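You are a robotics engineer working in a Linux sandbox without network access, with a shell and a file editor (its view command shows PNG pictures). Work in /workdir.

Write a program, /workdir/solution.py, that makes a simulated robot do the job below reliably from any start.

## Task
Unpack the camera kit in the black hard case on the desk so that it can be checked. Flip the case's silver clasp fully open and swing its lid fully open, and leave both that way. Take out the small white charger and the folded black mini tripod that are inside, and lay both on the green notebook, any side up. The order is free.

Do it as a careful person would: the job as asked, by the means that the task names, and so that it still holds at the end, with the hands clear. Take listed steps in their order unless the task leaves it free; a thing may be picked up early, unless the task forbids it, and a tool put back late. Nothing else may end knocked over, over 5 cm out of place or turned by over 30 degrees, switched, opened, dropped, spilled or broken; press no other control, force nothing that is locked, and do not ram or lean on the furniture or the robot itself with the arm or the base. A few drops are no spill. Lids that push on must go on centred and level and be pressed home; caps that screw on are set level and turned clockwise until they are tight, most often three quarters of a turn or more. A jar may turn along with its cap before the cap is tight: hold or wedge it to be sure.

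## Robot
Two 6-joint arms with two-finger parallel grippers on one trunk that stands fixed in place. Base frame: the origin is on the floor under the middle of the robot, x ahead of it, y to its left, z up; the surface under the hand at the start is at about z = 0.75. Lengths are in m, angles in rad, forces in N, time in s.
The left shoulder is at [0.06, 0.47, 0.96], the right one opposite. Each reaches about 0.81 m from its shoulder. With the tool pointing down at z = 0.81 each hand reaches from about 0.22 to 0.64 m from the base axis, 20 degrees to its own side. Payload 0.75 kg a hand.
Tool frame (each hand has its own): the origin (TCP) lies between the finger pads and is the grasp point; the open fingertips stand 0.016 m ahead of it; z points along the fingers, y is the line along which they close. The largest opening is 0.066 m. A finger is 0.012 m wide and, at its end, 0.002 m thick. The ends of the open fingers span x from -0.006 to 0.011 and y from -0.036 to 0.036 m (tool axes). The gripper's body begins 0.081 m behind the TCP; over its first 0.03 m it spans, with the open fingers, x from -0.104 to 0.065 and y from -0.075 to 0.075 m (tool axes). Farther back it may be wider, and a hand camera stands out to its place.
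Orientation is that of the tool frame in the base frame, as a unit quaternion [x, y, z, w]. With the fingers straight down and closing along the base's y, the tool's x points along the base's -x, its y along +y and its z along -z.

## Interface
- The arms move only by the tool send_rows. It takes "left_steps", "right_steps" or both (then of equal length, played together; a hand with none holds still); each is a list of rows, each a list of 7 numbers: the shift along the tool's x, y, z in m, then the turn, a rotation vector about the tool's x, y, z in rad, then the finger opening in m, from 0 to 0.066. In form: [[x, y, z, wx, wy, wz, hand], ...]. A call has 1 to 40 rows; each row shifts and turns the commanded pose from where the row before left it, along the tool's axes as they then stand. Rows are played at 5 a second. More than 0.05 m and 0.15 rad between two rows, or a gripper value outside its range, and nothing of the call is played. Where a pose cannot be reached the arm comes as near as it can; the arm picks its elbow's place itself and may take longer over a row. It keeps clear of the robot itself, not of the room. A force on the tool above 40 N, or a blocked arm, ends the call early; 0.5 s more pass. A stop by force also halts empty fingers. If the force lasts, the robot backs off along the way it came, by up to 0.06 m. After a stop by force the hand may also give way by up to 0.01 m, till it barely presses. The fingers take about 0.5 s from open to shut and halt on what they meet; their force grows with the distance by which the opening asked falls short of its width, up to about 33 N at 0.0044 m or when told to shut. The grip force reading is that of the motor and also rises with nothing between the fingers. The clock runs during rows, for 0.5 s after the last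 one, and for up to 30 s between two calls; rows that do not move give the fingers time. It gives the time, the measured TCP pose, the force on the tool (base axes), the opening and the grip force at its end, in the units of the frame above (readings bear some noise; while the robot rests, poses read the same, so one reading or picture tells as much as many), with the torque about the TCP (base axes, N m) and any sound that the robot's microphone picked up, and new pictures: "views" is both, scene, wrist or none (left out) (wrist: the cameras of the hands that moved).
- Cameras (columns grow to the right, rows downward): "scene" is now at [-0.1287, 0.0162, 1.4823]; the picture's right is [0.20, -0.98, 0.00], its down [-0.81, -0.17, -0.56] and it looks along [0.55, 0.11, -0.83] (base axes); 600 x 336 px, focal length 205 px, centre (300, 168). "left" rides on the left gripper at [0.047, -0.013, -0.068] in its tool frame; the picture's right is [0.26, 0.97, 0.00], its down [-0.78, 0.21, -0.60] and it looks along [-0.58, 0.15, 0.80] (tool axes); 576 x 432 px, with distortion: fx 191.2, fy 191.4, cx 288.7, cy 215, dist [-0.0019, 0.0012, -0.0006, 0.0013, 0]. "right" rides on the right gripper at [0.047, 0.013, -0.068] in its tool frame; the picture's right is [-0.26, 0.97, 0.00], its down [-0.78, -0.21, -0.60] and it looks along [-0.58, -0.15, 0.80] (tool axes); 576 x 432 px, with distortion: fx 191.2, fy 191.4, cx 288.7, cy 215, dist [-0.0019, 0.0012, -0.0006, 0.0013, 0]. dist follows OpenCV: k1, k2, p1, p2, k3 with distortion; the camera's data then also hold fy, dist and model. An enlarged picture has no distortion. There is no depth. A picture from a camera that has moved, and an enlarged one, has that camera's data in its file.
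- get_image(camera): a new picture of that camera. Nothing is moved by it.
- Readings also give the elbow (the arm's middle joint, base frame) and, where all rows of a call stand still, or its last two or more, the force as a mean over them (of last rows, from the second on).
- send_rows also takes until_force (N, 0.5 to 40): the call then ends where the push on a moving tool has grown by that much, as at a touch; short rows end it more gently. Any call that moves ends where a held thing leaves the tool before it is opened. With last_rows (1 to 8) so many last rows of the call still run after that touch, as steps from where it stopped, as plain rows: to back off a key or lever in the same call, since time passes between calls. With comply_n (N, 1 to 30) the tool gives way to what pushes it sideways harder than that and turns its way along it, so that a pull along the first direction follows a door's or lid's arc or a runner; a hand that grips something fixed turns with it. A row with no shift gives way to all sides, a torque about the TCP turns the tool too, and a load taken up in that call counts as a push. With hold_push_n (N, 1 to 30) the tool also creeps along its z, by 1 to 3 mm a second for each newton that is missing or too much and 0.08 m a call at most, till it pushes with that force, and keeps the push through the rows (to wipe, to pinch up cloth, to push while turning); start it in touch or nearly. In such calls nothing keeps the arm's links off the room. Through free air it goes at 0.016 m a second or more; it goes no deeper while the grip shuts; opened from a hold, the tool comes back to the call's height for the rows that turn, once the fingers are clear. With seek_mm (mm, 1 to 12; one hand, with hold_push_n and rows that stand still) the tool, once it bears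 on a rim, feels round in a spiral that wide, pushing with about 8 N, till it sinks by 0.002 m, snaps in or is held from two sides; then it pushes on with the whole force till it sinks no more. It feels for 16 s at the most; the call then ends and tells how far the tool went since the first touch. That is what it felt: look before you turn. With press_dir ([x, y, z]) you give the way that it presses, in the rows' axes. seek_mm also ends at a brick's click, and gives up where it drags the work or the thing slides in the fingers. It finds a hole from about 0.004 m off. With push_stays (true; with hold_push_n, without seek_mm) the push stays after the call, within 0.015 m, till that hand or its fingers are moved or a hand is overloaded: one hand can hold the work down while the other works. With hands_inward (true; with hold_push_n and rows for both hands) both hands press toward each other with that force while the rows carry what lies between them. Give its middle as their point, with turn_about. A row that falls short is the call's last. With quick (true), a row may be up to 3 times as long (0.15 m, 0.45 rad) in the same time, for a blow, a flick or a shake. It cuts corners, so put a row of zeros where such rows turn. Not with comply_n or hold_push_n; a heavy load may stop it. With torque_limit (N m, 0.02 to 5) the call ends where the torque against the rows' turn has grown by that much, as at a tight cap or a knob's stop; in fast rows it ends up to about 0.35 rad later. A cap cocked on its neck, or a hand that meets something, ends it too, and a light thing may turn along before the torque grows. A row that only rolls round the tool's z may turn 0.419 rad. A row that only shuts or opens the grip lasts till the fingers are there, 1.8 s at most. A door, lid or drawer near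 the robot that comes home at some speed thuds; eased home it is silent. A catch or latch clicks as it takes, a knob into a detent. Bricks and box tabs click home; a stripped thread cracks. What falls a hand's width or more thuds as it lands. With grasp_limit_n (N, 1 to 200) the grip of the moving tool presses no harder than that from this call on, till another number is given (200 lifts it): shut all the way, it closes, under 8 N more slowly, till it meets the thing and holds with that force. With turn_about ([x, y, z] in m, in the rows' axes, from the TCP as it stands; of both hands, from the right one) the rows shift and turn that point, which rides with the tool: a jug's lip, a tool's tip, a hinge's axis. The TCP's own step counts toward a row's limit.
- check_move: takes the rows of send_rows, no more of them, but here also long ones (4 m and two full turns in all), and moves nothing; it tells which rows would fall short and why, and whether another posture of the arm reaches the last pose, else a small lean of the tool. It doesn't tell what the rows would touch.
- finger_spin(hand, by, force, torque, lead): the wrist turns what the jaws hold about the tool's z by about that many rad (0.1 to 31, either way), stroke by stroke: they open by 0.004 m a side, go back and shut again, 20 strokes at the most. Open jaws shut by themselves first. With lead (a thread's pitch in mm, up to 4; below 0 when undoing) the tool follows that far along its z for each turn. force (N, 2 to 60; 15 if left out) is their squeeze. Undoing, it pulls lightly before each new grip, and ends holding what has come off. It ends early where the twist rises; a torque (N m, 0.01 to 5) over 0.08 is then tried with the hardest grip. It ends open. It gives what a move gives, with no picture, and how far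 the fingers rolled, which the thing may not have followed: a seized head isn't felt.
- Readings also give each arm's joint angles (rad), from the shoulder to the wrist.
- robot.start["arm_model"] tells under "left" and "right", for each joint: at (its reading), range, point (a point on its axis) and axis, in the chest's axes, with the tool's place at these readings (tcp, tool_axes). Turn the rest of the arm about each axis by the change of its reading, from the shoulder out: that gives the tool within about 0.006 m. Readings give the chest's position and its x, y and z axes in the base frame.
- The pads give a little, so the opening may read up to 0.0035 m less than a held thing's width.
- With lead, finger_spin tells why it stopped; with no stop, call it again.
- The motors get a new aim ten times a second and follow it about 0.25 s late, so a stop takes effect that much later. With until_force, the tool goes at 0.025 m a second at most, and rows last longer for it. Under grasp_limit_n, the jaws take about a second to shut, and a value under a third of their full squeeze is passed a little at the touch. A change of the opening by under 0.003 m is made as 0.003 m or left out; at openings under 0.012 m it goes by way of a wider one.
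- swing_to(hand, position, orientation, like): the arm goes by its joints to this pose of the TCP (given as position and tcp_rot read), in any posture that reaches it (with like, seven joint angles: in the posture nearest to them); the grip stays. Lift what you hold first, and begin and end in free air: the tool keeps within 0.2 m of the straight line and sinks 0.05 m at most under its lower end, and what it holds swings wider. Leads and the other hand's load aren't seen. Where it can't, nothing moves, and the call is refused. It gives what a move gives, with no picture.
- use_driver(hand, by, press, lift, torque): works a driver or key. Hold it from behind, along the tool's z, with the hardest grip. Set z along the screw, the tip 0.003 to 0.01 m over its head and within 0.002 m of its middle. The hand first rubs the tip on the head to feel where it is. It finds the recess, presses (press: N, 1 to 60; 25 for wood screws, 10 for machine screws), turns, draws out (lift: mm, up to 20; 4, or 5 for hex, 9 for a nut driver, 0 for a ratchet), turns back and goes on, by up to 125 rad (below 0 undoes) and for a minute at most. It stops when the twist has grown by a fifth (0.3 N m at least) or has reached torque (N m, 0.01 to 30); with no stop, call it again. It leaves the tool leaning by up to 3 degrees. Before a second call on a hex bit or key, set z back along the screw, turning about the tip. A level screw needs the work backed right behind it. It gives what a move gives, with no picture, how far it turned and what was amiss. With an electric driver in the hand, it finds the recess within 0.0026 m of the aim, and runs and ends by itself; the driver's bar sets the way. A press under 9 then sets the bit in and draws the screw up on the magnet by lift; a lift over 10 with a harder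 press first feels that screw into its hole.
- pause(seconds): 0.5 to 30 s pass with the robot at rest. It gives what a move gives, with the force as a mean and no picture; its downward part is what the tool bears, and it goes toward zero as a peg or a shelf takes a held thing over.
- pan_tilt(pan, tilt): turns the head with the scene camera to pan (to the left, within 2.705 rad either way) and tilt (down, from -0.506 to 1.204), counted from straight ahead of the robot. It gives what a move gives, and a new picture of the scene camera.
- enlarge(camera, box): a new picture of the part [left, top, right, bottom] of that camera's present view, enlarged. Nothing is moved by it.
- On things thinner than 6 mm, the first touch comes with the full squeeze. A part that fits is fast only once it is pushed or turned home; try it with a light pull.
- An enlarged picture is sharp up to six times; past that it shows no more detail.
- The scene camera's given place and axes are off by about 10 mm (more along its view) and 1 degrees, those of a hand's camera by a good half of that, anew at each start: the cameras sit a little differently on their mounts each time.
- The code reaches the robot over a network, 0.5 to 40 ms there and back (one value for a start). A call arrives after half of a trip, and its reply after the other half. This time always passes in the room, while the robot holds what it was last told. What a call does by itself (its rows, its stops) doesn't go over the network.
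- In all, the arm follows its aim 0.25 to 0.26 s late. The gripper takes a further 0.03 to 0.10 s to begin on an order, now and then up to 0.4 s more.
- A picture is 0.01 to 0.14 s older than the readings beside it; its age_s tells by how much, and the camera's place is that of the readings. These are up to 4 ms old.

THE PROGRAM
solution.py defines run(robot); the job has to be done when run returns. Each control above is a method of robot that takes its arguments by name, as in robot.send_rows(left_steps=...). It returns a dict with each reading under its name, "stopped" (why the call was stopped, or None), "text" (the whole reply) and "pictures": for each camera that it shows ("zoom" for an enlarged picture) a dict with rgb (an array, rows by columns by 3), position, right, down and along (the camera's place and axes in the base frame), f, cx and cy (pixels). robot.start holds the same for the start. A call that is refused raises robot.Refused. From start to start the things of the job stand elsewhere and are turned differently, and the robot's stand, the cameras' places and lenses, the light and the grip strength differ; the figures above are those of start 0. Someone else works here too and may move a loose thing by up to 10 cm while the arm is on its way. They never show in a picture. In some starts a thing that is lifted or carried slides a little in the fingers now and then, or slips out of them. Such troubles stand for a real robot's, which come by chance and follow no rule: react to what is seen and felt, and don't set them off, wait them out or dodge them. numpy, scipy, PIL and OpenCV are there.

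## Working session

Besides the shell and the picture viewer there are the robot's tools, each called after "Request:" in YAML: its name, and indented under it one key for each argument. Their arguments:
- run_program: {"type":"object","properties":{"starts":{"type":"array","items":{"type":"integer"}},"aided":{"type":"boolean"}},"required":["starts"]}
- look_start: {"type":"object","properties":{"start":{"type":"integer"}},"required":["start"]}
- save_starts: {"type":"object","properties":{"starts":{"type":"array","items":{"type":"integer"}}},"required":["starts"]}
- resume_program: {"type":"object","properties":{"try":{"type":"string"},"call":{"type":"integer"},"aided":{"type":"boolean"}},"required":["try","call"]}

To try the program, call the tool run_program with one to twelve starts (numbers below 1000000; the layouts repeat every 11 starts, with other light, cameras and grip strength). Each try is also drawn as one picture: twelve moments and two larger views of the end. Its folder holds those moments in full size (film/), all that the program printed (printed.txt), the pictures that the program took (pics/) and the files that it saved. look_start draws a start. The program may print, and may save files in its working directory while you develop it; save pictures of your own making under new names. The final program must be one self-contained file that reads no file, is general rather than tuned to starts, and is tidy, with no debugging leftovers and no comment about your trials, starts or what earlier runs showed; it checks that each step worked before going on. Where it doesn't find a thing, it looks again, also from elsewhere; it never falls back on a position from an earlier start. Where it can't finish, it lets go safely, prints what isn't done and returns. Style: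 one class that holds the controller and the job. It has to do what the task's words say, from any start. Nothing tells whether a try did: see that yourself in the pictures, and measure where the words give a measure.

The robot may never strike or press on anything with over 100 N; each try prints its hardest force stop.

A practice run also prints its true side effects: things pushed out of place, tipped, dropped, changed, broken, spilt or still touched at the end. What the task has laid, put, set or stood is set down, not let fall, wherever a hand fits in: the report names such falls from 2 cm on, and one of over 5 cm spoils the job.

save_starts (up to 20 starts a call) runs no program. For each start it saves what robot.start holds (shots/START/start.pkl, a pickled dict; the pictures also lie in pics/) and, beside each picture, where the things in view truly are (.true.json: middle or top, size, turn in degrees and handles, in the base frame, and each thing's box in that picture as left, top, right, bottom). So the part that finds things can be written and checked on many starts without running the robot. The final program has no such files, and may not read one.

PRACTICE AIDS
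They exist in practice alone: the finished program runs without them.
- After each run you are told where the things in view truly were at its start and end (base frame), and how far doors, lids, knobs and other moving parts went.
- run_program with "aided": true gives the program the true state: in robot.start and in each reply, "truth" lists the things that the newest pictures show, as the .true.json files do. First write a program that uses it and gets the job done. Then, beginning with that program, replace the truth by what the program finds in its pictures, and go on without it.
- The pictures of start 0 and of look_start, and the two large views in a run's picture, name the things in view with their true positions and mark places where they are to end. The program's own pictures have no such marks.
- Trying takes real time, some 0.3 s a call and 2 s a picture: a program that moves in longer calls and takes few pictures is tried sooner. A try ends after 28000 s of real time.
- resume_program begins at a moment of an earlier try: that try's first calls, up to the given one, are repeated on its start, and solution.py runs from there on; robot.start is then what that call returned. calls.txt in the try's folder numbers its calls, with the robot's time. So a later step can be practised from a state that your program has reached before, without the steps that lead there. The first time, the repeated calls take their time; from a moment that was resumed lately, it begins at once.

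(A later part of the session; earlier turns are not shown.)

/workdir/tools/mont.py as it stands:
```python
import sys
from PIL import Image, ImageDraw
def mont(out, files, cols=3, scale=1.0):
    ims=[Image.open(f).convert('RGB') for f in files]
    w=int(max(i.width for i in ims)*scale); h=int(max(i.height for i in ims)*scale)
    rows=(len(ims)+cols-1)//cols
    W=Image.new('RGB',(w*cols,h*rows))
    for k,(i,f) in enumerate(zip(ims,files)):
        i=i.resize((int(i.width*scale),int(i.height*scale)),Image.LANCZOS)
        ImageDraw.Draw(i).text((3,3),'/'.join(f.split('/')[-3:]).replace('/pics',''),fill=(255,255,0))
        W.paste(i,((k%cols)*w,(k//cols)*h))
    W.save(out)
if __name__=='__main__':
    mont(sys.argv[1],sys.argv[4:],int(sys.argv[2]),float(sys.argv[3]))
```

```bash
cd /workdir && ls runs | tail -30 && ls runs/027_start1206 | head -80 && cat runs/027_start1206/printed.txt | head -50
```

```text
024_start45
024_start48
024_start50
025_start38
025_start42
025_start45
025_start48
025_start52
026_start110
026_start111
026_start112
026_start113
026_start114
026_start115
026_start116
026_start117
026_start118
026_start119
026_start120
027_start1201
027_start1202
027_start1203
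027_start1204
027_start1205
027_start1206
027_start1207
027_start1208
027_start1209
027_start1210
027_start1211
calls.txt
data.pkl
film
film.png
log.txt
pics
printed.txt
solution.py
v001.jpg
v002.jpg
v003.jpg
v004.jpg
v005.jpg
v006.jpg
v007.jpg
v008.jpg
v009.jpg
v010.jpg
v011.jpg
v012.jpg
v013.jpg
v014.jpg
v015.jpg
v016.jpg
v017.jpg
v018.jpg
v019.jpg
v020.jpg
v021.jpg
v022.jpg
v023.jpg
v024.jpg
v025.jpg
v026.jpg
v027.jpg
v028.jpg
v029.jpg
v030.jpg
v031.jpg
v032.jpg
v033.jpg
v034.jpg
v035.jpg
v036.jpg
v037.jpg
v038.jpg
v039.jpg
v040.jpg
v041.jpg
v042.jpg
v043.jpg
v044.jpg
v045.jpg
v046.jpg
v047.jpg
v048.jpg
v049.jpg
v050.jpg
v051.jpg
v052.jpg
v053.jpg
v054.jpg
v055.jpg
v056.jpg
v057.jpg
v058.jpg
v059.jpg
v060.jpg
v061.jpg
v062.jpg
v063.jpg
v064.jpg
v065.jpg
v066.jpg
v067.jpg
v068.jpg
v069.jpg
v070.jpg
v071.jpg
v072.jpg
unpack: the charger has moved
unpack: the right hand was stopped: stopped in row 4 (right hand): the held thing left the tool; the commanded pose is now the measured one
unpack: the tripod is not to be seen
unpack: the tripod is not to be seen
unpack: the tripod is not to be seen
unpack: the tripod is not to be seen
unpack: the left hand was stopped: stopped in row 4 (left hand): the force on the tool passed its limit at 40 N (the readings are from after the stop); the commanded pose is now the measured one
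unpack: the tripod is not to be seen
unpack: the left hand was stopped: stopped in row 4 (left hand): the force on the tool passed its limit at 40 N (the readings are from after the stop); the commanded pose is now the measured one
unpack: the tripod is not to be seen
not done: tripod
```

```bash
cd /workdir && sed -n 520,900p src/core.py
```

```text
                    break
                distance, height = self.edges(image, pixels, normals, reach)
                across, trust = np.einsum("pi,pji->pj", normals, slopes), np.clip(height / 0.1, 0, 1)
                step = np.zeros(size)
                for _ in range(5):
                    weight = 0.25 * trust / (1 + ((distance - across @ step) / (0.3 * reach)) ** 2) ** 2
                    sureness = across.T @ (across * weight[:, None]) + np.eye(size)
                    step = np.linalg.solve(sureness, across.T @ (weight * distance) - z)
                z = z + step
            else:
                share = np.mean(trust * (np.abs(distance - across @ step) < 1.3))
                if share - 0.003 * z @ z > best[0]:
                    best = share - 0.003 * z @ z, root @ z, root @ np.linalg.inv(sureness) @ root.T, share
        return best[1:]

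    def fit_camera(self, picture, name, parts, pivot, doubt):
        """Fit the camera's shift, and its turn about a pivot, to known parts; returns its new placing and the fit."""
        x, doubt, share = self.fit(picture, name, lambda x: [(part - pivot - x[:3]) @ turn(x[3:]) + pivot
                                                             for part in parts], doubt)
        placing = {key: turn(x[3:]) @ picture[key] for key in ("right", "down", "along")}
        placing["position"] = pivot + x[:3] + turn(x[3:]) @ (picture["position"] - pivot)
        return placing, x, doubt, share

    def match(self, picture, name, size, xs, ys, yaws, level):
        """How much of a loose thing's outline shows as edges, for each yaw and each point of a level grid."""
        above = {"position": 2 * Z, "right": X, "down": Y, "along": -Z, "f": 4000, "cx": 400, "cy": 400,
                 "free": np.ones((800, 800))}
        points, normals = self.outline(above, self.thing_parts(name, size))
        cell = CELL[name]
        pad = int(np.linalg.norm(points[:, :2], axis=1).max() / cell) + 2
        wide = [line[0] + cell * np.arange(-pad, len(line) + pad) for line in (xs, ys)]
        image, seen = (self.top_view(picture, layer, *wide, DESK + level + 0.55 * size[2])
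                       for layer in (self.evidence(picture, name), picture["free"]))

        def votes(layer, marks):
            slope = np.dstack(np.gradient(cv2.GaussianBlur(layer, (0, 0), 0.5)))
            slope *= ((seen >= 1) / np.maximum(np.linalg.norm(slope, axis=2), 0.04))[..., None]
            patterns = np.zeros((len(yaws), 2 * pad + 1, 2 * pad + 1, 2), np.float32)
            for pattern, yaw in zip(patterns, yaws):
                places, directions = marks @ turn(Z * yaw)[:2, :2].T
                np.add.at(pattern, tuple(np.rint(places.T / cell).astype(int) + pad), directions)
            return np.array([cv2.matchTemplate(slope, pattern, cv2.TM_CCORR) for pattern in patterns])

        border = np.stack([points[:, :2], normals])
        if name != "tripod":
            return votes(image, border) / len(points)
        # The tripod's shiny faces can be as light as the ground, so it is also tried filled with the dark of its edges.
        filled = cv2.morphologyEx(image, cv2.MORPH_OPEN, cv2.getStructuringElement(cv2.MORPH_ELLIPSE, (13, 13)))
        ring = [[(RING + 0.0018 * side, y), (-side, 0)] for side in (-1, 1) for y in np.linspace(-0.008, 0.008, 27)]
        scores = np.maximum(votes(image, border), votes(filled, border)) + votes(image, np.swapaxes(ring, 0, 1))
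        return scores / (len(points) + len(ring))

    # ---------------------------------------------------------------- finding

    def calibrate(self, hand):
        """Find how the camera sits on its hand from where it sees the open fingertips; returns how well they fit."""
        picture = dict(self.robot.get_image(camera=hand)["pictures"][hand])
        place, axes = self.reading(hand)
        picture.update({key: axes.T @ picture[key] for key in ("right", "down", "along")},
                       position=axes.T @ (picture["position"] - place), free=self.free_pixels(picture, []))
        tips, whole = (self.fingers(self.state[hand + "_opening"], length) for length in (0.026, 0.05))
        parts = tips + [np.vstack([tip[4:], finger[4:]]) for tip, finger in zip(tips, whole)]
        for _ in range(2):
            self.mount[hand], _, _, share = self.fit_camera(picture, "fingers", parts, picture["position"],
                                                            np.diag([0.006] * 3 + [0.015] * 3) ** 2)
            picture.update(self.mount[hand])
        return share

    def aim_head(self, pan):
        self.state = self.robot.pan_tilt(pan=pan, tilt=0.95)
        self.scene = self.state["pictures"]["scene"]

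    def search_case(self):
        """The spot where a colourless dark patch of the case's size has most coloured desk around it."""
        xs, ys = np.arange(0.08, 0.8, 0.005), np.arange(-0.5, 0.7, 0.005)
        rgb = self.top_view(self.scene, self.scene["rgb"], xs, ys, DESK + TOP / 2)
        light = rgb.mean(2)
        plain = (np.abs(rgb[..., 0] - rgb[..., 1]) < 0.25 * light + 3) & (light > 0) & (light < 2 * np.median(light))
        inner, ring, outer = (n * n * cv2.blur(plain.astype(np.float32), (n, n)) for n in (31, 41, 49))
        score = inner / 31 ** 2 - (outer - ring) / (49 ** 2 - 41 ** 2)
        row, column = np.unravel_index(score.argmax(), score.shape)
        return np.array([xs[row], ys[column], 0, 0])

    def track_case(self, case, lid, spread, swing):
        """Fit the case's spot and its lid's angle near a guess in enlarged head pictures; returns whether it fits."""
        before = self.case, self.lid
        self.case, self.lid = case, lid
        for span, doubt in ((0.45, [spread, spread, 12 * spread, 0.012, swing]),
                            (0.3, [0.003, 0.003, 0.03, 0.015, swing / 4])):
            middle, foot = put([[0, 0.03 * (lid > 60), 0.06 + 0.06 * (lid > 15)], [0, 0, 0]], self.case)
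            picture = self.head_view(middle, span + 0.1 * (lid > 15))
            ray = (middle - picture["position"]) / np.linalg.norm(middle - picture["position"])

            def shape(x):
                return [(part - foot) @ turn(Z * x[2]).T + foot + x[3] * ray + [*x[:2], 0]
                        for part in self.case_parts(self.lid + x[4])]

            x, _, share = self.fit(picture, "case", shape, np.diag(doubt) ** 2)
            if share < 0.48:
                self.case, self.lid = before
                return False
            self.case, self.lid = self.case + [*x[:3], 0], self.lid + x[4]
        return True

    def find_case(self):
        """Find the case and its lid's angle near where it was, else anywhere, turning the head if need be."""
        lids = [(0, 0.1), (LID_OPEN, 8)][::1 if self.lid < 60 else -1] + [(85, 10), (50, 12), (15, 8)]
        if self.case is not None and any(self.track_case(self.case, lid, 0.008, swing) for lid, swing in lids[:2]):
            return
        for pan in (0.0, 0.35, -0.35):
            self.aim_head(pan)
            guess = self.search_case()
            for (lid, swing), back in product(lids, (0, 0.04, 0.08)):
                if self.track_case(guess - [0, back * (lid > 60), 0, 0], lid, 0.02, swing):
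                    return
        raise RuntimeError("the case is not to be seen")

    def register(self, hand, slid=0.001, name="case"):
        """Correct the hand's pose by its camera's view of the case or the notebook, which may have slid so far.

        Returns the picture and whether the thing fitted.
        """
        picture, parts = self.hand_view(hand), self.case_parts(self.lid)
        if name != "case":
            picture["free"] = picture["free"] * self.free_pixels(picture, parts)
            parts = [put(part, self.spot[name]) for part in self.thing_parts(name, BOOK)]
        place, axes = self.pose(hand)
        before, before_axes = self.sighted[hand]
        change = np.linalg.norm(rotvec(axes @ before_axes.T)) + np.linalg.norm(place - before)
        drift = min(change, 0.7) * np.array([0.009] * 3 + [0.06] * 3) + [slid, slid, 0.001, 0.005, 0.005, 5 * slid]
        placing, x, doubt, share = self.fit_camera(picture, name, parts, place, self.doubt[hand] + np.diag(drift ** 2))
        if share < 0.5:
            return picture, False
        self.shift[hand], self.twist[hand] = self.shift[hand] + x[:3], turn(x[3:]) @ self.twist[hand]
        self.doubt[hand], self.sighted[hand] = doubt, self.pose(hand)
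        return {**picture, **placing}, True

    def sight(self, hand, tips, axes):
        """Register a hand from viewpoints by the case; returns whether the case fitted from any of them."""
        slid = 0.008
        for tip in tips:
            self.move(hand, [self.at_case(tip, axes)])
            if self.register(hand, slid)[1]:
                slid = 0.001
        return slid < 0.008

    def measure_clasp(self):
        """Read the clasp's angle off the slope of its plate's edges in an enlarged head picture."""
        picture = self.head_view(put(PIVOT, self.case), 0.24)
        image = self.evidence(picture, "clasp")
        edges = np.array([[(side * width, -0.003, z) for side in (-1, 1) for z in np.linspace(0.006, 0.022, 17)]
                          for width in (0.0118, 0.0142)])
        slips = np.array([[(x, y, 0)] for x in np.linspace(-0.004, 0.004, 17) for y in (-0.003, 0, 0.003)])
        angles, scores = np.arange(0, 111, 2), []
        for angle in angles:
            points = put(edges[:, None] @ spin(X, angle).T + PIVOT + slips, self.case)
            inner, outer = self.sample(image, self.project(picture, points))
            scores.append(np.sqrt(np.maximum(outer - inner, 0)).mean(1).max())
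        self.clasp = angles[np.argmax(scores)]

    def peaks(self, picture, name, size, around, reach):
        """The spots, best first and with their scores, where the outline of a loose thing of this size shows."""
        inside = around is None
        xs, ys = (middle + np.arange(-reach, reach, CELL[name]) for middle in (self.case if inside else around)[:2])
        yaws = np.radians(np.arange(0, 360 if name == "tripod" else 180, 3))
        scores = self.match(picture, name, size, xs, ys, yaws, FLOOR if inside else around[3])
        if name in self.spot:
            # Where a part of the outline fits in several ways, the one nearest to the last sight counts.
            x, y, yaw, _ = self.spot[name]
            turned, shifted = np.abs(np.sin(yaws - yaw))[:, None, None], np.hypot(xs[:, None] - x, ys - y)
            scores += 0.1 * (turned < 0.15) * (shifted < 0.006) - 0.04 * turned - 0.2 * shifted
        spots = np.stack(np.broadcast_arrays(xs[:, None], ys[None], yaws[scores.argmax(0)], 0), -1)
        scores = scores.max(0)
        if inside:
            scores[outside(local(self.footprint(size, spots), self.case), HALF).max(-1) > 0.002] = 0
        scores[xs < self.front] = 0
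        while scores.max() > 0.3:
            spot = spots.reshape(-1, 4)[scores.argmax()]
            spot[3] = self.level_at(spot) if name in ITEMS else 0
            yield spot, scores.max()
            scores[np.linalg.norm(spots[..., :2] - spot[:2], axis=-1) < size[0]] = 0

    def refine(self, picture, name, size, spot):
        """Fit a loose thing near a spot, leaving its apparent size free; returns the spot and the confirmed share."""
        parts, ray = self.thing_parts(name, size), put([0, 0, 0], spot) - picture["position"]
        x, _, share = self.fit(picture, name, lambda x: [put(part, spot + [*x[:3], 0]) + x[3] * ray for part in parts],
                               np.diag([0.006, 0.006, 0.004 / size[0], 0.02]) ** 2)
        return spot + [*x[:3], 0], share

    def whiteness(self, picture, size, spot):
        """From 0 where a box at this spot is coloured in the picture to 1 where it has no colour."""
        points = put(np.array(list(product((-0.6, 0, 0.6), (-0.6, 0, 0.6), (0.5, 1)))) * size, spot)
        pixels = self.project(picture, points)
        rgb = np.array([self.sample(layer, pixels) for layer in np.moveaxis(picture["rgb"], 2, 0)])
        return np.clip((np.median(rgb.min(0) / (rgb.max(0) + 1.0)) - 0.6) / 0.13, 0, 1)

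    def candidates(self, picture, name, around, reach):
        """Merit, spot and size of what may be the named thing in a picture."""
        for size in SIZES[name]:
            for spot, score in islice(self.peaks(picture, name, size, around, reach), 4):
                if name == "tripod":
                    yield score, spot, size
                    continue
                for yaw in (0, 90, 45, -45) if name == "charger" else (0,):
                    refined, share = self.refine(picture, name, size, spot + [0, 0, np.radians(yaw), 0])
                    colour = self.whiteness(picture, size, refined) if name == "charger" else 1
                    yield share * min(1, score / 0.6) * colour, refined, size
                    if not 0.3 < share < 0.7:
                        break

    def notice(self, picture, name, around, reach=0.14):
        """Look for a loose thing within reach of a spot, or in the case if that is None; notes it if it is there."""
        if around is None:
            free = 1 - self.free_pixels(picture, [put(self.slab(HALF, CORNER, [(RIM, 0.009)]), self.case)])
            reach = 0.09
        else:
            free = self.free_pixels(picture, self.case_parts(self.lid))
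        best = LEAST[name]
        for merit, spot, size in self.candidates({**picture, "free": picture["free"] * free}, name, around, reach):
            if merit > best:
                best, found = merit, (spot, size)
            if merit > 0.92:
                break
        if best > LEAST[name]:
            self.spot[name], self.size[name] = found
        return best > LEAST[name]

    def spy(self, name, around, reach=0.14):
        """Look for a loose thing around a spot with the head camera; returns whether it is there."""
        return self.notice(self.head_view(put([0, 0, 0], around), 2 * reach + self.size[name][0]), name, around, reach)

    def find_notebook(self):
        """Find the notebook near where it was, else anywhere in reach, turning the head if need be."""
        if "notebook" in self.spot and self.spy("notebook", self.spot["notebook"]):
            return
        for pan in (0.0, -0.35, 0.35):
            self.aim_head(pan)
            if any(self.spy("notebook", np.array([0.38, y, 0, 0]), 0.2) for y in (-0.22, 0.1, -0.5, 0.4)):
                return
        raise RuntimeError("the notebook is not to be seen")

    def map_desk(self):
        """Note the desk's front edge; returns a function that tells how far points are from all but bare desk top."""
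        picture = self.head_view(np.array([0.35, 0, DESK]), 0.5)
        xs, ys = np.arange(0.1, 0.6, 0.004), np.arange(-0.4, 0.4, 0.004)
        red, green, _ = np.moveaxis(self.top_view(picture, picture["rgb"], xs, ys, DESK), 2, 0)
        wood = red > 1.12 * green + 3
        bare = cv2.medianBlur((wood & (red > 0.62 * np.median(red[wood]))).astype(np.uint8), 3)
        self.front = xs[np.argmax(bare.mean(1) > 0.4)]
        room = distance_transform_edt(np.pad(bare[1:-1, 1:-1], 1)) * 0.004
        return lambda points: self.sample(room, (points[..., 1::-1] - [ys[0], xs[0]]) / 0.004)

    def hunt(self, name):
        """Look for an item with a hand's camera: in the case, around where it was last, then around the case."""
        last = self.spot.get(name, self.spot["notebook"])
        for around in (self.case, last, *(self.case + [x, y, 0, 0] for x, y in ((0.1, -0.04), (-0.1, 0), (0, -0.2)))):
            hand = self.nearer(around)
            self.park(OTHER[hand])
            for yaw, ahead in ((0, 0.01), (55, -0.02), (-55, -0.02)):
                pose = put([0, 0, 0.2], around) + spin(Z, yaw) @ X * ahead, spin(Z, yaw) @ DOWN
                if not self.reaches(hand, [pose]):
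                    continue
                self.move(hand, [pose])
                self.set_grip(hand, WIDE)
                picture, fitted = self.register(hand, slid=0.008)
                if fitted and self.notice(picture, name, None) or self.notice(picture, name, around, 0.16):
                    return
        raise RuntimeError(f"the {name} is not to be seen")

    # ---------------------------------------------------------- clasp and lid

    def clasp_attitude(self):
        """The steepest attitude in which the right hand reaches the clasp."""
        for tilt in (30, 40, 50):
            axes = spin(X, tilt) @ DOWN
            if self.reaches("right", [self.at_case(PIVOT + offset, axes) for offset in ([0.02, -0.02, 0.1], 0.02 * Y)]):
                return axes
        raise RuntimeError("the clasp is out of reach")

    def sight_clasp(self, axes):
        """Register the right hand over the clasp and shut its fingers."""
        self.set_grip("right", WIDE)
        fitted = self.sight("right", PIVOT + [[-0.01, -0.04, 0.1], [0.015, -0.035, 0.075]], axes)
        self.set_grip("right", 0)
        return fitted

    def press_clasp(self, axes):
        """Go in behind the freed clasp's hook and press the clasp down on its stop."""
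        self.move("right", [self.at_case(PIVOT + [0, -0.007, 0.04], axes)])
        path = PIVOT + [[0, -0.008, 0.02], [0, -0.013, 0.01], [0, -0.018, 0], [0, -0.019, -0.013]]
        self.stroke("right", [self.at_case(tip, axes) for tip in path], step=0.004)

    def leave_clasp(self, axes):
        self.stroke("right", [self.at_case(PIVOT + tip, axes) for tip in ([0, -0.018, 0.025], [0, -0.04, 0.06])])

    def open_clasp(self, attempt):
        """Press on the clasp's top, draw it outward until it snaps free, then fold it down."""
        axes = self.clasp_attitude()
        if self.clasp < 30:
            if not self.sight_clasp(axes):
                raise RuntimeError("the right hand does not see the case")
            top = PIVOT + [0, -0.0065, 0.028]
            self.move("right", [self.at_case(top + 0.012 * Z, axes)])
            path = top - min(0.009 + 0.002 * attempt, 0.015) * Z + [[0, 0, 0], [0, -0.008, -0.004], [0, -0.018, -0.008]]
            self.stroke("right", [self.at_case(tip, axes) for tip in path], step=0.003)
            self.stroke("right", [self.at_case(top + [0, -0.02, 0.02], axes)])
            self.clasp = CLASP_OPEN / 2
        if not self.sight_clasp(axes):
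            raise RuntimeError("the right hand does not see the case")
        self.press_clasp(axes)
        self.leave_clasp(axes)
        self.clasp = CLASP_OPEN

    def lift_lid(self, angle, push):
        """Put the right hand's lower finger under the lid's lip and raise it along its arc."""
        axes = spin(X, 60) @ DOWN
        under = np.array([0, -HALF[1], RIM - 0.005])
        middle = axes @ Y * WIDE / 2
        if not self.sight("right", under + middle + [[0.01, -0.04, 0.04], [0, -0.035, 0.004]], axes):
            raise RuntimeError("the right hand does not see the case")
        self.move("right", [self.at_case(under + middle + [0, -0.016, 0.001], axes)])
        arc = [self.at_case(HINGE + middle + spin(X, -a) @ (under - HINGE + push * Y), axes)
               for a in np.linspace(0, angle, 12)]
        self.stroke("right", arc[:1], step=0.004)
        self.stroke("right", arc[1:])

    def fork(self, angle, back=0.0):
        """The left hand's pose with the lid's near side between its open fingers, or drawn back from it."""
        lid = spin(X, -angle)
        along = lid @ spin(Z, np.interp(angle, [45, 110], [25, 70])) @ X
        tip = HINGE + lid @ [0.028 - HALF[0], -0.135, (TOP - RIM) / 2]
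        return self.at_case(tip - back * along, frame(along, lid @ Z))

    def sweep(self, start, end):
        return [self.fork(angle) for angle in np.linspace(start, end, int((end - start) / 5) + 2)]

    def take_lid(self):
        """Bring the left hand's fork over the side of the raised lid."""
        place, axes = self.fork(self.lid, back=0.085)
        self.move("left", [(place + [0, 0.06, 0.13], axes), (place, axes)])
        self.stroke("left", [self.fork(self.lid)], step=0.012)

    def open_lid(self, attempt):
        """The right hand lifts the lid; the left one takes it and swings it open while the right holds the case."""
        if not self.sight("left", [[0, 0, 0.2], [-0.03, 0, 0.16]] if self.lid < 15 else [[-0.1, -0.05, 0.3]], DOWN):
            raise RuntimeError("the left hand does not see the case")
        self.park("left")
        if self.lid < 15:
            self.lift_lid(33, push=0.001 + 0.002 * attempt)
            if not self.track_case(self.case, 28, 0.008, 8) or self.lid < 20:
                raise RuntimeError("the lid did not come up")
            self.take_lid()
            self.stroke("left", self.sweep(self.lid, 52), step=0.01)
            self.lid = 52
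            place, axes = self.pose("right")
            self.stroke("right", [(place - 0.08 * turn(Z * self.case[2]) @ Y, axes)], step=0.035)
        else:
            self.take_lid()
        start = max(self.lid, 72)
        self.stroke("left", self.sweep(self.lid, start), step=0.01)
        self.lid = max(self.lid, 66)
        axes = self.clasp_attitude()
        self.sight_clasp(axes)
        self.press_clasp(axes)
        self.stroke("left", self.sweep(start, min(119 + 3 * attempt, 125)))
        self.lid = LID_OPEN
        self.stroke("left", [self.fork(LID_OPEN), self.fork(LID_OPEN, back=0.1)], step=0.012)
        self.leave_clasp(axes)

    # ------------------------------------------------------------------ items

    def grasp_pose(self, name, spot, grasp, lean=0.0, back=0.0):
        """The tool pose for a grasp of an item at a spot, leaning along the jaws' travel and drawn back from it."""
        axes = turn(Z * (spot[2] + grasp["quarter"] * np.pi / 2)) @ DOWN @ spin(X, lean) @ spin(Y, grasp["pitch"])
        middle = put([grasp["slide"], 0, self.size[name][2] / 2], spot)
        return middle + axes @ ((grasp["bite"] - back) * Z - TIP), axes

    def grasps(self, hand, name):
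        """All grasps of an item, each with its merit: deep, upright, central and near the present attitude is best."""
        length, width, height = self.size[name]
        for quarter in range(4) if width > 0.015 else (0, 2):
```

```bash
cd /workdir && sed -n 900,1220p src/core.py
```

```text
        for quarter in range(4) if width > 0.015 else (0, 2):
            attitude = turn(Z * (self.spot[name][2] + quarter * np.pi / 2)) @ DOWN
            swing = np.linalg.norm(rotvec(attitude @ self.pose(hand)[1].T))
            half = length if quarter % 2 else width
            leans = (0,) if quarter % 2 else (0, -6, 6, -12, 12, -18, 18, -21, 21, -24, 24)
            slides = (0,) if quarter % 2 else (0, 0.012, -0.024, 0.03) if name == "tripod" else (0, -0.01, 0.01)
            gaps = np.minimum([0.004, 0.007, 0.011, 0.015], WIDE / 2 - half)
            # On the charger's ends one finger stands between the pins, where it cannot go as deep.
            deepest = 0.002 if quarter % 2 else 0.01
            for lean, pitch, slide, gap in product(leans, (0, -8, 8, -16, 16, -30, 30, -44, 44), slides, gaps):
                bite = min(height / 2 - 0.004 - (half + gap) * abs(np.sin(np.radians(lean))), deepest)
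                yield (0.4 * bite - 1e-4 * (abs(lean) + abs(pitch)) - 0.1 * abs(slide) - 0.002 * swing,
                       dict(quarter=quarter, lean=lean, pitch=pitch, slide=slide, bite=bite, gap=gap,
                            opening=min(2 * (half + gap), WIDE)))

    def plan_grasp(self, hand, name):
        """The grasp in reach that joins merit with most room for the fingers."""
        def worth(room):
            return min(room, 0.0045 + 0.25 * room)

        spot, best, chosen = self.spot[name], -np.inf, None
        for merit, grasp in sorted(self.grasps(hand, name), key=lambda option: -option[0]):
            if merit + worth(grasp["gap"]) <= best:
                continue
            place, axes = self.grasp_pose(name, spot, grasp, grasp["lean"])
            skin = self.skin(grasp["opening"], grasp["gap"])
            room = min(self.clearance(skin @ axes.T + place, name, self.in_case(spot)), grasp["gap"],
                       (skin[skin[:, 2] < -0.07] @ axes[2]).min() + place[2] - DESK - BOOK[2])
            merit += worth(room)
            poses = [(place - back * axes[:, 2], axes) for back in (0.12, -0.01)]
            if room > -0.007 and merit > best and self.allows(hand, poses):
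                best, chosen = merit, grasp
        if chosen is None:
            raise RuntimeError(f"the {hand} hand cannot get at the {name}")
        return chosen

    def plan_nudge(self):
        """A spot near the held item, to drag it to, where it leaves the fingers more room."""
        hand, name, grasp = self.held
        spot, steps = self.spot[name], np.arange(-0.06, 0.061, 0.003)
        inside = self.in_case(spot)
        upright = {**grasp, "pitch": 0, "slide": 0}
        options = []
        for yaw in np.radians(np.arange(-45, 46, 15)):
            shifts = np.array(list(product(steps, steps, [0.0])))
            place, axes = self.grasp_pose(name, spot + [0, 0, yaw, 0], upright)
            feet = self.footprint(self.size[name], spot + [0, 0, yaw, 0]) + shifts[:, None]
            rooms = [self.clearance(self.skin(grasp["opening"]) @ axes.T + place + shifts[:, None], name, inside),
                     self.headroom(feet, name, inside), feet[..., 0].min(1) - self.front,
                     self.spare(hand, place + shifts) + 0.02]
            if spot[3] == 0:
                rooms.append(outside(local(feet, self.spot["notebook"]), BOOK).min(1) + 0.008)
            merit = np.minimum(np.min(rooms, axis=0), 0.015) - 0.04 * np.linalg.norm(shifts, axis=1) - 0.005 * abs(yaw)
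            options.append((merit.max(), spot + [*shifts[merit.argmax(), :2], yaw, 0]))
        spot = max(options, key=lambda option: option[0])[1]
        return np.r_[spot[:3], self.level_at(spot)]

    def beneath(self):
        """The spot on the desk under the held item."""
        hand, _, grasp = self.held
        place, axes = self.pose(hand)
        return np.r_[place[:2], np.arctan2(-axes[0, 1], axes[1, 1]) - grasp["quarter"] * np.pi / 2, 0]

    def plan_rest(self, desk):
        """The best spot in reach for the held item: on the notebook, or on bare desk in the other hand's reach."""
        hand, name, grasp = self.held
        book, now = self.spot["notebook"], self.beneath()
        spots = np.array(list(product(np.arange(0.2, 0.56, 0.01), np.arange(-0.6, 0.6, 0.01),
                                      np.radians(np.arange(0, 360, 15)), [0.0])))
        spots = spots[self.spare(hand, spots) > -0.02]
        feet = self.footprint(self.size[name], spots)
        beside = outside(local(feet, book), BOOK)
        on_book = beside.max(-1) < 0
        spots[on_book, 3] = BOOK[2]
        support = np.where(on_book, -beside.max(-1), np.minimum(desk(feet).min(-1), beside.min(-1)))
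        rooms = [support, self.spare(hand, spots) + 0.02, self.headroom(feet, name, False) - 0.004]
        cost = 0.02 * (1 - np.cos(spots[:, 2] - now[2])) + 0.1 * np.linalg.norm(spots[:, :2] - now[:2], axis=1)
        cost += 12 * np.maximum(0.03 - self.spare(hand, spots), 0)
        other_spare = self.spare(OTHER[hand], spots)
        if hand != self.nearer(book):
            stays = on_book & bool(self.laid)
            rooms.append(np.where(stays, 1, other_spare + 0.03))
            cost += 0.3 * ~stays
        else:
            cost[~on_book] = np.inf
            if not self.laid:
                seat = np.abs(local(feet.mean(1), book)[:, :2])
                cost += 8 * np.maximum(SEAT - seat, 0).sum(1) + 3 * np.maximum(other_spare + 0.08, 0)
        cost += np.exp(-np.maximum(rooms, 0) / 0.012).sum(0)
        cost[np.min(rooms, axis=0) < 0.005] = np.inf
        for index in np.argsort(cost)[:min(np.isfinite(cost).sum(), 2000)]:
            place, axes = self.grasp_pose(name, spots[index], grasp)
            if (self.clearance(self.skin(0.05) @ axes.T + place, name, False) > 0.006
                    and self.allows(hand, [(place + CARRY * Z, axes), (place - 0.01 * Z, axes)])):
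                return spots[index]
        raise RuntimeError(f"there is no room for the {name}")

    def holds(self, hand):
        return self.grip[hand] == 0 and self.state[hand + "_opening"] > 0.001

    def look_at(self, hand, name, slid):
        """Register the hand and look for the item with its camera; returns whether the item's spot can be trusted."""
        picture, fitted = self.register(hand, slid)
        if not self.in_case(self.spot[name]):
            return self.notice(picture, name, self.spot[name])
        for item in set(ITEMS) - self.in_sight if fitted else ():
            self.notice(picture, item, None)
        return fitted

    def glance(self, hand, name):
        """Whether the hand's camera shows the item too far from its spot for the grasp; None if it does not show it."""
        spot, size = self.spot[name], self.size[name]
        seen = self.notice(self.hand_view(hand), name, None if self.in_case(spot) else spot, 0.11)
        change = local(put([0, 0, 0], self.spot[name]), spot)[:2] / np.maximum(0.7 * size[:2], 0.02)
        self.spot[name], self.size[name] = spot, size
        return np.linalg.norm(change) > 1 if seen else None

    def pick(self, hand, name):
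        """Keep looking at an item on the way down to it, and shut the fingers on it."""
        grasp, trusted = self.plan_grasp(hand, name), False
        for back, slid in ((0.17, 0.008), (0.11, 0.001)):
            pose = self.grasp_pose(name, self.spot[name], grasp, grasp["lean"], back)
            if back > 0.13 and not self.reaches(hand, [pose]):
                continue
            self.move(hand, [pose])
            self.set_grip(hand, WIDE)
            trusted |= self.look_at(hand, name, slid)
            grasp = self.plan_grasp(hand, name)
        if not trusted:
            raise RuntimeError(f"the {hand} hand does not see the {name}")
        self.set_grip(hand, grasp["opening"])
        poses = [self.grasp_pose(name, self.spot[name], grasp, grasp["lean"], back)
                 for back in (0.1, self.size[name][2] + 0.002, 0)]
        self.move(hand, poses[:2], step=0.012)
        if self.glance(hand, name):
            raise RuntimeError(f"the {name} has moved")
        self.stroke(hand, poses[2:], step=0.005)
        moved, short = self.glance(hand, name), (poses[2][0] - self.pose(hand)[0]) @ poses[2][1][:, 2]
        if moved or (moved is None and short > 0.009):
            raise RuntimeError(f"the {name} is not between the fingers")
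        self.laid.discard(name)
        self.set_grip(hand, 0)
        if not self.holds(hand):
            self.set_grip(hand, grasp["opening"])
            raise RuntimeError(f"the fingers missed the {name}")
        self.held = hand, name, grasp

    def firm(self):
        """Whether the held item is gripped well enough to be carried, and free to be lifted."""
        hand, name, grasp = self.held
        spot, width = self.spot[name], grasp["opening"] - 2 * grasp["gap"]
        return (abs(grasp["lean"]) <= 6 and abs(grasp["pitch"]) < 20 and abs(grasp["slide"]) < 0.02
                and abs(self.state[hand + "_opening"] - width) < 0.008
                and self.headroom(self.footprint(self.size[name], spot), name, self.in_case(spot)) > 0.002)

    def carry(self, spot):
        """Bring the held item over a spot, no higher than it must be to clear the case and the other item."""
        hand, name, grasp = self.held
        (start, start_axes), (end, axes) = self.pose(hand), self.grasp_pose(name, np.r_[spot[:3], 0], grasp)
        start[2], swing = end[2], rotvec(axes @ start_axes.T)
        swept = np.vstack([self.load() @ (turn(part * swing) @ start_axes).T + start + part * (end - start)
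                           for part in np.linspace(0, 1, 25)])
        height = next((low for low in (0.05, 0.08) if self.clearance(swept + low * Z, name, False) > 0.015), CARRY)
        self.move(hand, [(start + height * Z, start_axes)], step=0.02)
        self.move(hand, [(end + height * Z, axes)], step=0.02)
        if not self.holds(hand):
            raise RuntimeError(f"the {name} slipped out")

    def set_down(self, spot, hover=0.02):
        """Bring the held item over a spot, lower it until it presses lightly, open the fingers and rise."""
        hand, name, grasp = self.held
        place, axes = self.grasp_pose(name, spot, grasp)
        self.move(hand, [(place + hover * Z, axes)], step=0.004 + 0.4 * hover)
        for height in np.arange(hover - 0.005, -0.3 * hover, -0.005):
            if self.state[hand + "_force"][2] < BEARING:
                self.stroke(hand, [(place + height * Z, axes)], step=0.004)
        if not self.holds(hand):
            raise RuntimeError(f"the {name} slipped out")
        self.set_grip(hand, min(self.state[hand + "_opening"] + 0.014, WIDE))
        self.held, self.spot[name] = None, spot
        self.stroke(hand, [self.grasp_pose(name, spot, grasp, back=0.03), (place + 0.1 * Z, axes)], step=0.012)

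    def notebook_moved(self):
        """Look again at the notebook and at what is on it; returns whether any of them is somewhere else."""
        before = dict(self.spot)
        for name in ("notebook", *self.laid):
            self.spy(name, self.spot[name])
        changes = {name: self.spot[name] - spot for name, spot in before.items()}
        return any(np.hypot(x, y) > 0.008 or abs(np.sin(yaw)) * self.size[name][0] > 0.012
                   for name, (x, y, yaw, _) in changes.items())

    def choose_hand(self, name, failures):
        """The hand by the notebook, unless it is stretched at the item; after some failures, the other one."""
        hand = self.nearer(self.spot["notebook"])
        spare = {each: self.spare(each, self.spot[name]) for each in HANDS}
        if spare[hand] < min(0.02, spare[OTHER[hand]] - 0.05):
            hand = OTHER[hand]
        return OTHER[hand] if failures % 4 == 3 and spare[OTHER[hand]] > 0 else hand

    def unpack(self, name, failures):
        """Take an item from where it is to the notebook, or to where the other hand can take it on."""
        desk = self.map_desk()
        if name not in self.in_sight:
            self.hunt(name)
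        hand = self.choose_hand(name, failures)
        self.park(OTHER[hand])
        self.pick(hand, name)
        for _ in range(2):
            if not self.firm():
                self.set_down(self.plan_nudge(), hover=0.004)
                self.pick(hand, name)
        grasp = self.held[2]
        self.stroke(hand, [self.grasp_pose(name, self.spot[name], grasp, grasp["lean"], back=0.03)], step=0.006)
        for _ in range(3):
            rest = self.plan_rest(desk)
            self.carry(rest)
            if not self.notebook_moved():
                break
        if rest[3] > 0:
            self.register(hand, 0.012, "notebook")
        self.set_down(rest)
        if rest[3] > 0 and (self.laid or hand == self.nearer(self.spot["notebook"])):
            self.laid.add(name)

    # -------------------------------------------------------------------- job

    def attempt(self, action, *arguments):
        """Carry out an action; returns whether it went through, and prints why if not."""
        try:
            action(*arguments)
        except (RuntimeError, ValueError, self.robot.Refused) as trouble:
            print(f"{action.__name__}: {trouble}")
            return False
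        return True

    def put_back(self, home):
        """Set the held item down where it came from, or else under the hand; if it has slipped out, note where."""
        hand, name, _ = self.held
        under = self.beneath()
        if not self.holds(hand):
            self.held, self.spot[name] = None, under
            return
        spot = self.spot[name] if home else np.r_[under[:3], self.level_at(under)]
        if np.linalg.norm((spot - under)[:2]) > 0.04:
            self.carry(spot)
        self.set_down(spot)

    def draw_back(self, hand):
        place, axes = self.pose(hand)
        poses = [[(place - back * axes[:, 2], axes)] for back in (0.09, 0.06, 0.03)]
        if place[2] < 1.03:
            self.stroke(hand, next((pose for pose in poses if self.reaches(hand, pose)), []), step=0.015)

    def let_go(self):
        """After a trouble: put back what is held, draw both hands clear and drop the correction of their poses."""
        for home in (True, True, True, False, False):
            if self.held:
                self.attempt(self.put_back, home)
        self.held = None
        for hand in HANDS:
            if hand not in self.parked:
                self.attempt(self.draw_back, hand)
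                self.forget(hand)

    def prepare(self, hand):
        """Park a hand and calibrate its camera, against another background if need be."""
        self.park(hand)
        for yaw, least in ((0, 0.85), (40, 0.8), (-40, 0.6)):
            if yaw:
                self.move(hand, [(PARK[hand], spin(Z, yaw) @ DOWN)])
            if self.calibrate(hand) > least:
                return
        raise RuntimeError(f"the {hand} camera does not see its fingers")

    def inspect(self):
        """With both hands clear, look at everything and note what is left to do."""
        for hand in HANDS:
            self.park(hand)
        self.find_case()
        self.measure_clasp()
        self.find_notebook()
        self.in_sight = {name for name in ITEMS if name in self.spot and self.spot[name][3] != FLOOR
                         and self.spy(name, self.spot[name])}
        self.laid -= {name for name in self.in_sight if self.room_on_notebook(name, self.spot[name]) < 0}
        done = {"clasp": self.clasp >= CLASP_OPEN - 12, "lid": self.lid >= LID_OPEN - 7,
                **{name: name in self.laid & self.in_sight for name in ITEMS}}
        self.undone = [step for step in done if not done[step]]

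    def work(self):
        """Do the steps that are undone and ready, putting off one that keeps failing, until they run out of tries."""
        for hand in HANDS:
            self.prepare(hand)
        tries, failures = dict.fromkeys(TRIES, 0), dict.fromkeys(TRIES, 0)
        while True:
            self.inspect()
            ready = {"clasp": True, "lid": self.clasp > 60, **dict.fromkeys(ITEMS, self.lid > 100)}
            steps = [step for step in self.undone if ready[step] and tries[step] < TRIES[step]]
            if not steps:
                return
            step = min(steps, key=lambda step: failures[step] // 3)
            if step in ITEMS:
                worked = self.attempt(self.unpack, step, failures[step])
            else:
                worked = self.attempt(self.open_clasp if step == "clasp" else self.open_lid, tries[step])
            tries[step], failures[step] = tries[step] + 1, 0 if worked else failures[step] + 1
            if not worked:
                self.let_go()

    def run(self):
        for _ in range(3):
            if self.attempt(self.work):
                break
            self.let_go()
        print("not done: " + ", ".join(self.undone) if self.undone else "done")


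def run(robot):
    Unpacker(robot).run()
```

```bash
cd /workdir && cat src/dev.py; cat tools/ctx.sh; tools/ctx.sh 027_start1206 2 45 12
```

```text
import pickle, sys, traceback
np.set_printoptions(suppress=True, linewidth=200, precision=1)
CHAOS = 0
LOG = open('log.txt', 'w')


def log(*a):
    print(*a, file=LOG, flush=True)


class Tap:
    def __init__(self, robot):
        self.r, self.truth = robot, None

    def __getattr__(self, k):
        v = getattr(self.r, k)
        if k not in ('get_image', 'enlarge'):
            return v

        def call(**a):
            reply = v(**a)
            self.truth = reply.get('truth')
            return reply
        return call


class Dev(Unpacker):
    n = 0
    keep = []

    def tell(self, what):
        if 'truth' not in self.robot.start:
            log('##', what, 't', self.state['time'])
            return
        r = self.robot.enlarge(camera='scene', box=[0, 0, 600, 336])
        t = {t['name']: t for t in r.get('truth', [])}
        log('##', what, 't', self.state['time'], [(k[-7:], v.get('now'), v['centre'], v.get('yaw'), v.get('tilt')) for k, v in t.items() if 'case' in k or 'char' in k or 'mini' in k or 'note' in k])
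        return t

    def draw(self, picture, parts, name):
        im = (255 * (picture['rgb'] / 255) ** 0.7).astype(np.uint8)
        pts, nor = self.outline(picture, parts)
        for u, v in self.project(picture, pts):
            cv2.circle(im, (int(round(u)), int(round(v))), 0, (0, 255, 255), -1)
        Dev.n += 1
        cv2.putText(im, f'{Dev.n} {name}', (4, 28), 0, 0.5, (255, 255, 0))
        cv2.imwrite(f'v{Dev.n:03d}.jpg', im[..., ::-1])

    def fit(self, picture, name, shape, doubt):
        x, d, share = super().fit(picture, name, shape, doubt)
        who = sys._getframe(1).f_code.co_name
        if who == 'fit_camera':
            who = sys._getframe(2).f_code.co_name
        if who == 'refine':
            self.out.append('%.2f' % share)
        else:
            log(f'  v{Dev.n+1:03d}', who, 'x', x * 1000, 'sd', np.sqrt(np.diag(d)) * 1000, 'share %.2f' % share)
            self.draw(picture, shape(x), f'{who} {share:.2f}')
        return x, d, share

    def match(self, *a):
        r = super().match(*a)
        self.out.append('m%.2f' % r.max())
        return r

    def notice(self, picture, name, around, reach=0.14):
        self.out = []
        self.keep.append(('notice', Dev.n + 1, picture, name, around, reach, self.case.copy(), self.lid, self.clasp, dict(self.spot), self.robot.truth))
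        ok = super().notice(picture, name, around, reach)
        s = self.spot.get(name)
        log(f'  v{Dev.n+1:03d} notice', sys._getframe(1 + (sys._getframe(1).f_code.co_name == 'spy')).f_code.co_name, name, 'inside' if around is None else '', ok and (s * [1000, 1000, 57.3, 1000]), 'h%d' % (self.size[name][2] * 1000), ' '.join(self.out[:9]))
        self.draw(picture, [put(p, s) for p in self.thing_parts(name, self.size[name])] if ok else self.case_parts(self.lid), f'{name} {ok}')
        return ok

    def register(self, hand, slid=0.001, name='case'):
        p = super().register(hand, slid, name)
        log('   ', hand, 'shift', self.shift[hand] * 1000, 'twist', np.degrees(rotvec(self.twist[hand])))
        return p

    def report(self, hand, poses, who):
        p, R = self.pose(hand)
        s = [l for l in self.state['text'].split('\n') if 'sound' in l or 'hear' in l]
        log('  ', who, hand, 'err', (p - poses[-1][0]) * 1000, 'F', self.state[hand + '_force'], 'open', self.state[hand + '_opening'], 'z %.0f' % (p[2] * 1000 - 750), 'q', self.joints(hand)[[3, 5, 6]], s or '')

    def move(self, hand, poses, step=0.035):
        self.chaos(hand, poses, step)
        super().move(hand, poses, step)
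        self.report(hand, poses, 'move ' + sys._getframe(1).f_code.co_name)

    def stroke(self, hand, poses, step=0.008):
        super().stroke(hand, poses, step)
        who = sys._getframe(1).f_code.co_name
        if who != 'move' and poses:
            self.report(hand, poses, 'stroke ' + who)

    def drive(self, hand, path, rest=2):
        try:
            super().drive(hand, path, rest)
        except RuntimeError:
            log('STOP', self.state['text'][:500])
            raise
        extra = [l for l in self.state['text'].split('\n') if 'reach' in l or 'sound' in l or 'hear' in l or 'short' in l]
        if extra:
            log('TEXT', extra)

    def plan_grasp(self, hand, name):
        g = super().plan_grasp(hand, name)
        if g:
            place, axes = self.grasp_pose(name, self.spot[name], g, g['lean'])
            log('  grasp', hand, {k: round(float(v), 4) for k, v in g.items()}, 'clear %.4f' % self.clearance(self.skin(g['opening']) @ axes.T + place, name, self.in_case(self.spot[name])))
        return g

    def glance(self, hand, name):
        off = super().glance(hand, name)
        log('  GLANCE', name, 'in' if self.in_case(self.spot[name]) else 'out', off, ' '.join(self.out[:2]))
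        return off

    def plan_nudge(self):
        s = super().plan_nudge()
        log('  nudge', s * [1000, 1000, 57.3, 1000], 'rel case', local(put([0, 0, 0], s), self.case) * 1000)
        return s

    def plan_rest(self, desk):
        hand, name, grasp = self.held
        s = super().plan_rest(desk)
        log('  rest', hand, s * [1000, 1000, 57.3, 1000], 'front %.3f' % self.front, 'book %.3f desk %.3f spare %.3f %.3f' % (self.room_on_notebook(name, s), desk(self.footprint(self.size[name], s)).min(), self.spare('left', s), self.spare('right', s)))
        return s

    def pick(self, hand, name):
        super().pick(hand, name)
        log('  picked', name, self.state[hand + '_opening'], self.state[hand + '_gripper_force'], 'firm', self.firm())

    drops = 0

    armed = None

    def carry(self, spot):
        if CHAOS and self.drops < CHAOS:
            if not hasattr(self, 'rng'):
                self.rng = np.random.default_rng(int(self.robot.start['pictures']['scene']['rgb'].sum()))
            if self.rng.random() < 0.45:
                self.armed = int(self.rng.random() < 0.3)
        try:
            super().carry(spot)
        finally:
            self.armed = None

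    def chaos(self, hand, poses, step):
        if self.armed is None:
            return
        self.armed -= 1
        if self.armed < 0:
            self.drops += 1
            path = self.plan(hand, poses, step)
            self.drive(hand, path[:self.rng.integers(0, len(path) + 1)])
            log('CHAOS drop', self.held[1], self.pose(hand)[0] * 1000)
            self.set_grip(hand, min(self.state[hand + '_opening'] + 0.008, WIDE))
            self.set_grip(hand, 0)
            raise RuntimeError('chaos drop')

    def attempt(self, action, *arguments):
        def logged(*a):
            try:
                action(*a)
            except Exception as e:
                log('TROUBLE', action.__name__, repr(e)[:200], [f.name for f in traceback.extract_tb(e.__traceback__)][1:])
                raise
        logged.__name__ = action.__name__
        return super().attempt(logged, *arguments)

    def inspect(self):
        super().inspect()
        log('inspect', self.undone, 'case', self.case * [1000, 1000, 57.3, 0], 'lid %.1f' % self.lid, 'clasp', self.clasp,
            {n: round(float(self.room_on_notebook(n, self.spot[n])), 3) for n in self.in_sight})
        self.tell('inspect')

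    def run(self):
        try:
            super().run()
        except Exception:
            log(traceback.format_exc())
            print(traceback.format_exc()[-400:])
        finally:
            pickle.dump(self.keep, open('data.pkl', 'wb'))


def run(robot):
    Dev(Tap(robot)).run()
#!/bin/bash
# ctx.sh run k before after : the log around the k-th trouble
n=$(grep -n "TROUBLE" /workdir/runs/$1/log.txt | sed -n "${2}p" | cut -d: -f1)
sed -n "$((n-$3)),$((n+$4))p" /workdir/runs/$1/log.txt | grep -v "^left_\|^right_\|shift\|track_case\|find_notebook" | sed -e "s/('e clasp.*'charger'/('charger'/; s/'//g; s/ q \[.*//; s/ sd \[.*\]//" | cut -c1-200; echo
   stroke set_down left err [ 0.8 -1.8  1.7] F [0.5, -3.1, 3.5] open 0.02 z 22
   stroke set_down left err [ 0.8 -1.9  4.5] F [-1.0, -1.0, 7.8] open 0.02 z 20
   stroke set_down left err [ 1.3 -2.5 -5. ] F [-1.5, 4.0, -8.1] open 0.034 z 115
   stroke park left err [ 3.  -5.3  5.7] F [1.2, -2.6, -6.3] open 0.034 z 336
  v081 notice inspect charger  [ 289.6 -396.   120.3   13. ] h24 m0.98 0.73 0.32 0.34 0.06 0.26 0.29 m0.64 0.40
  v082 notice inspect tripod  [240.  -61.2  87.    0. ] h25 m0.86
inspect [tripod] case [325.1  98.    0.1   0. ] lid 114.0 clasp 100 {charger: 0.028, tripod: -0.216}
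## inspect t 389.5
  grasp right {quarter: 0.0, lean: 0.0, pitch: 0.0, slide: 0.0, bite: 0.0085, gap: 0.015, opening: 0.054} clear 0.0149
   move pick right err [-0.3 -1.1  1.5] F [-4.3, -7.4, -7.6] open 0.0659 z 192
  v083 register x [ -4.6 -10.7  -0.3   6.6 -23.5  -8.2] share 0.88
  v084 notice look_at tripod  [236.3 -65.   90.    0. ] h25 m0.81
  grasp right {quarter: 0.0, lean: 0.0, pitch: 0.0, slide: 0.0, bite: 0.0085, gap: 0.015, opening: 0.054} clear 0.0191
   move pick right err [0.5 0.  0.6] F [7.7, 13.5, -1.7] open 0.0659 z 131
  v085 register x [-0.8  0.3 -0.4  1.1 -2.3  4.6] share 0.83
  v086 notice look_at tripod  [235. -65.  90.   0.] h25 m0.81
  grasp right {quarter: 0.0, lean: 0.0, pitch: 0.0, slide: 0.0, bite: 0.0085, gap: 0.015, opening: 0.054} clear 0.0203
   move pick right err [0.2 1.  2. ] F [-4.5, -7.0, -5.9] open 0.054 z 49
  v087 notice glance tripod  [236.3 -63.7  90.    0. ] h25 m0.75
  GLANCE tripod out False m0.75
   stroke pick right err [1.4 1.5 1.8] F [0.5, -1.8, 5.8] open 0.054 z 22
  v088 notice glance tripod  [237.5 -62.5  90.    0. ] h25 m0.64
  GLANCE tripod out False m0.64
  picked tripod 0.0211 33.5 firm True
   stroke unpack right err [ 0.4  0.6 -3.5] F [-1.1, -1.9, -10.1] open 0.0211 z 46
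  rest right [ 260. -310.    0.   13.] front 0.188 book 0.019 desk 0.000 spare -0.217 0.300
STOP time: 429.2
TROUBLE unpack RuntimeError(the right hand was stopped: stopped in row 4 (right hand): the held thing left the tool; the commanded pose is now the measured one) [unpack, carry, carry, move, move, stro
TEXT [heard: thud]
   stroke draw_back right err [1.2 5.6 6.4] F [0.0, -2.7, -8.4] open 0.0 z 164
   stroke park right err [ 0.5  3.5 10.5] F [3.5, 4.7, -4.2] open 0.0 z 340
  v092 notice inspect charger  [ 289.6 -396.   120.3   13. ] h24 m0.98 0.72 0.32 0.34 0.08 0.32 0.30 0.28 m0.63
  v093 notice inspect tripod  False h25 m0.25
inspect [tripod] case [325.1  98.    0.1   0. ] lid 114.0 clasp 100 {charger: 0.029}
## inspect t 437.8
   move hunt left err [ 0.   1.3 -0.4] F [7.9, -7.7, -1.1] open 0.0659 z 200
  v094 register x [-1.5 -0.1 -0.3 -3.4 -5.7  2.6] share 0.82
```

```bash
cd /workdir && grep -n -A14 "STOP time: 429" runs/027_start1206/log.txt | cut -c1-250; python tools/mont.py viz/m.png 3 0.8 runs/027_start1206/v082.jpg runs/027_start1206/v084.jpg runs/027_start1206/v086.jpg runs/027_start1206/v088.jpg runs/027_start1206/v089.jpg runs/027_start1206/v093.jpg; grep -n " 42[0-9]\.\| 43[0-2]\." runs/027_start1206/calls.txt | cut -c1-200 | head -20
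```

```text
264:STOP time: 429.2
265-left_position: [0.2707, 0.4197, 1.0955]
266-left_tcp_rot: [-0.002, 1.0, 0.001, -0.009]
267-left_force: [-1.2, 1.8, -1.2]
268-left_mean force: [2.68, -0.88, 0.67]
269-left_wrist_torque: [-0.16, -0.21, -0.05]
270-left_opening: 0.0659
271-left_gripper_force: 0.1
272-left_joint angles: [0.234, -0.452, 0.0, 1.89, 0.002, 1.719, 0.236]
273-left_elbow: [-0.0151, 0.4881, 1.2559]
274-right_position: [0.2731, -0.0449, 0.8171]
275-right_tcp_rot: [0.715, -0.699, -0.001, 0.027]
276-right_force: [-3.3, -7.5, -0.6]
277-right_mean force: [-0.6, -2
278-TROUBLE unpack RuntimeError('the right hand was stopped: stopped in row 4 (right hand): the held thing left the tool; the commanded pose is now the measured one') ['unpack', 'carry', 'carry', 'move', 'move', 'stroke', 'stroke', 'drive', 'drive']
340:340 420.8 s send_rows
341:341 420.9 s get_image
342:342 424.5 s send_rows
343:343 426.4 s send_rows
344:344 427.2 s check_move
345:345 429.2 s send_rows
346:346 431.4 s send_rows
```

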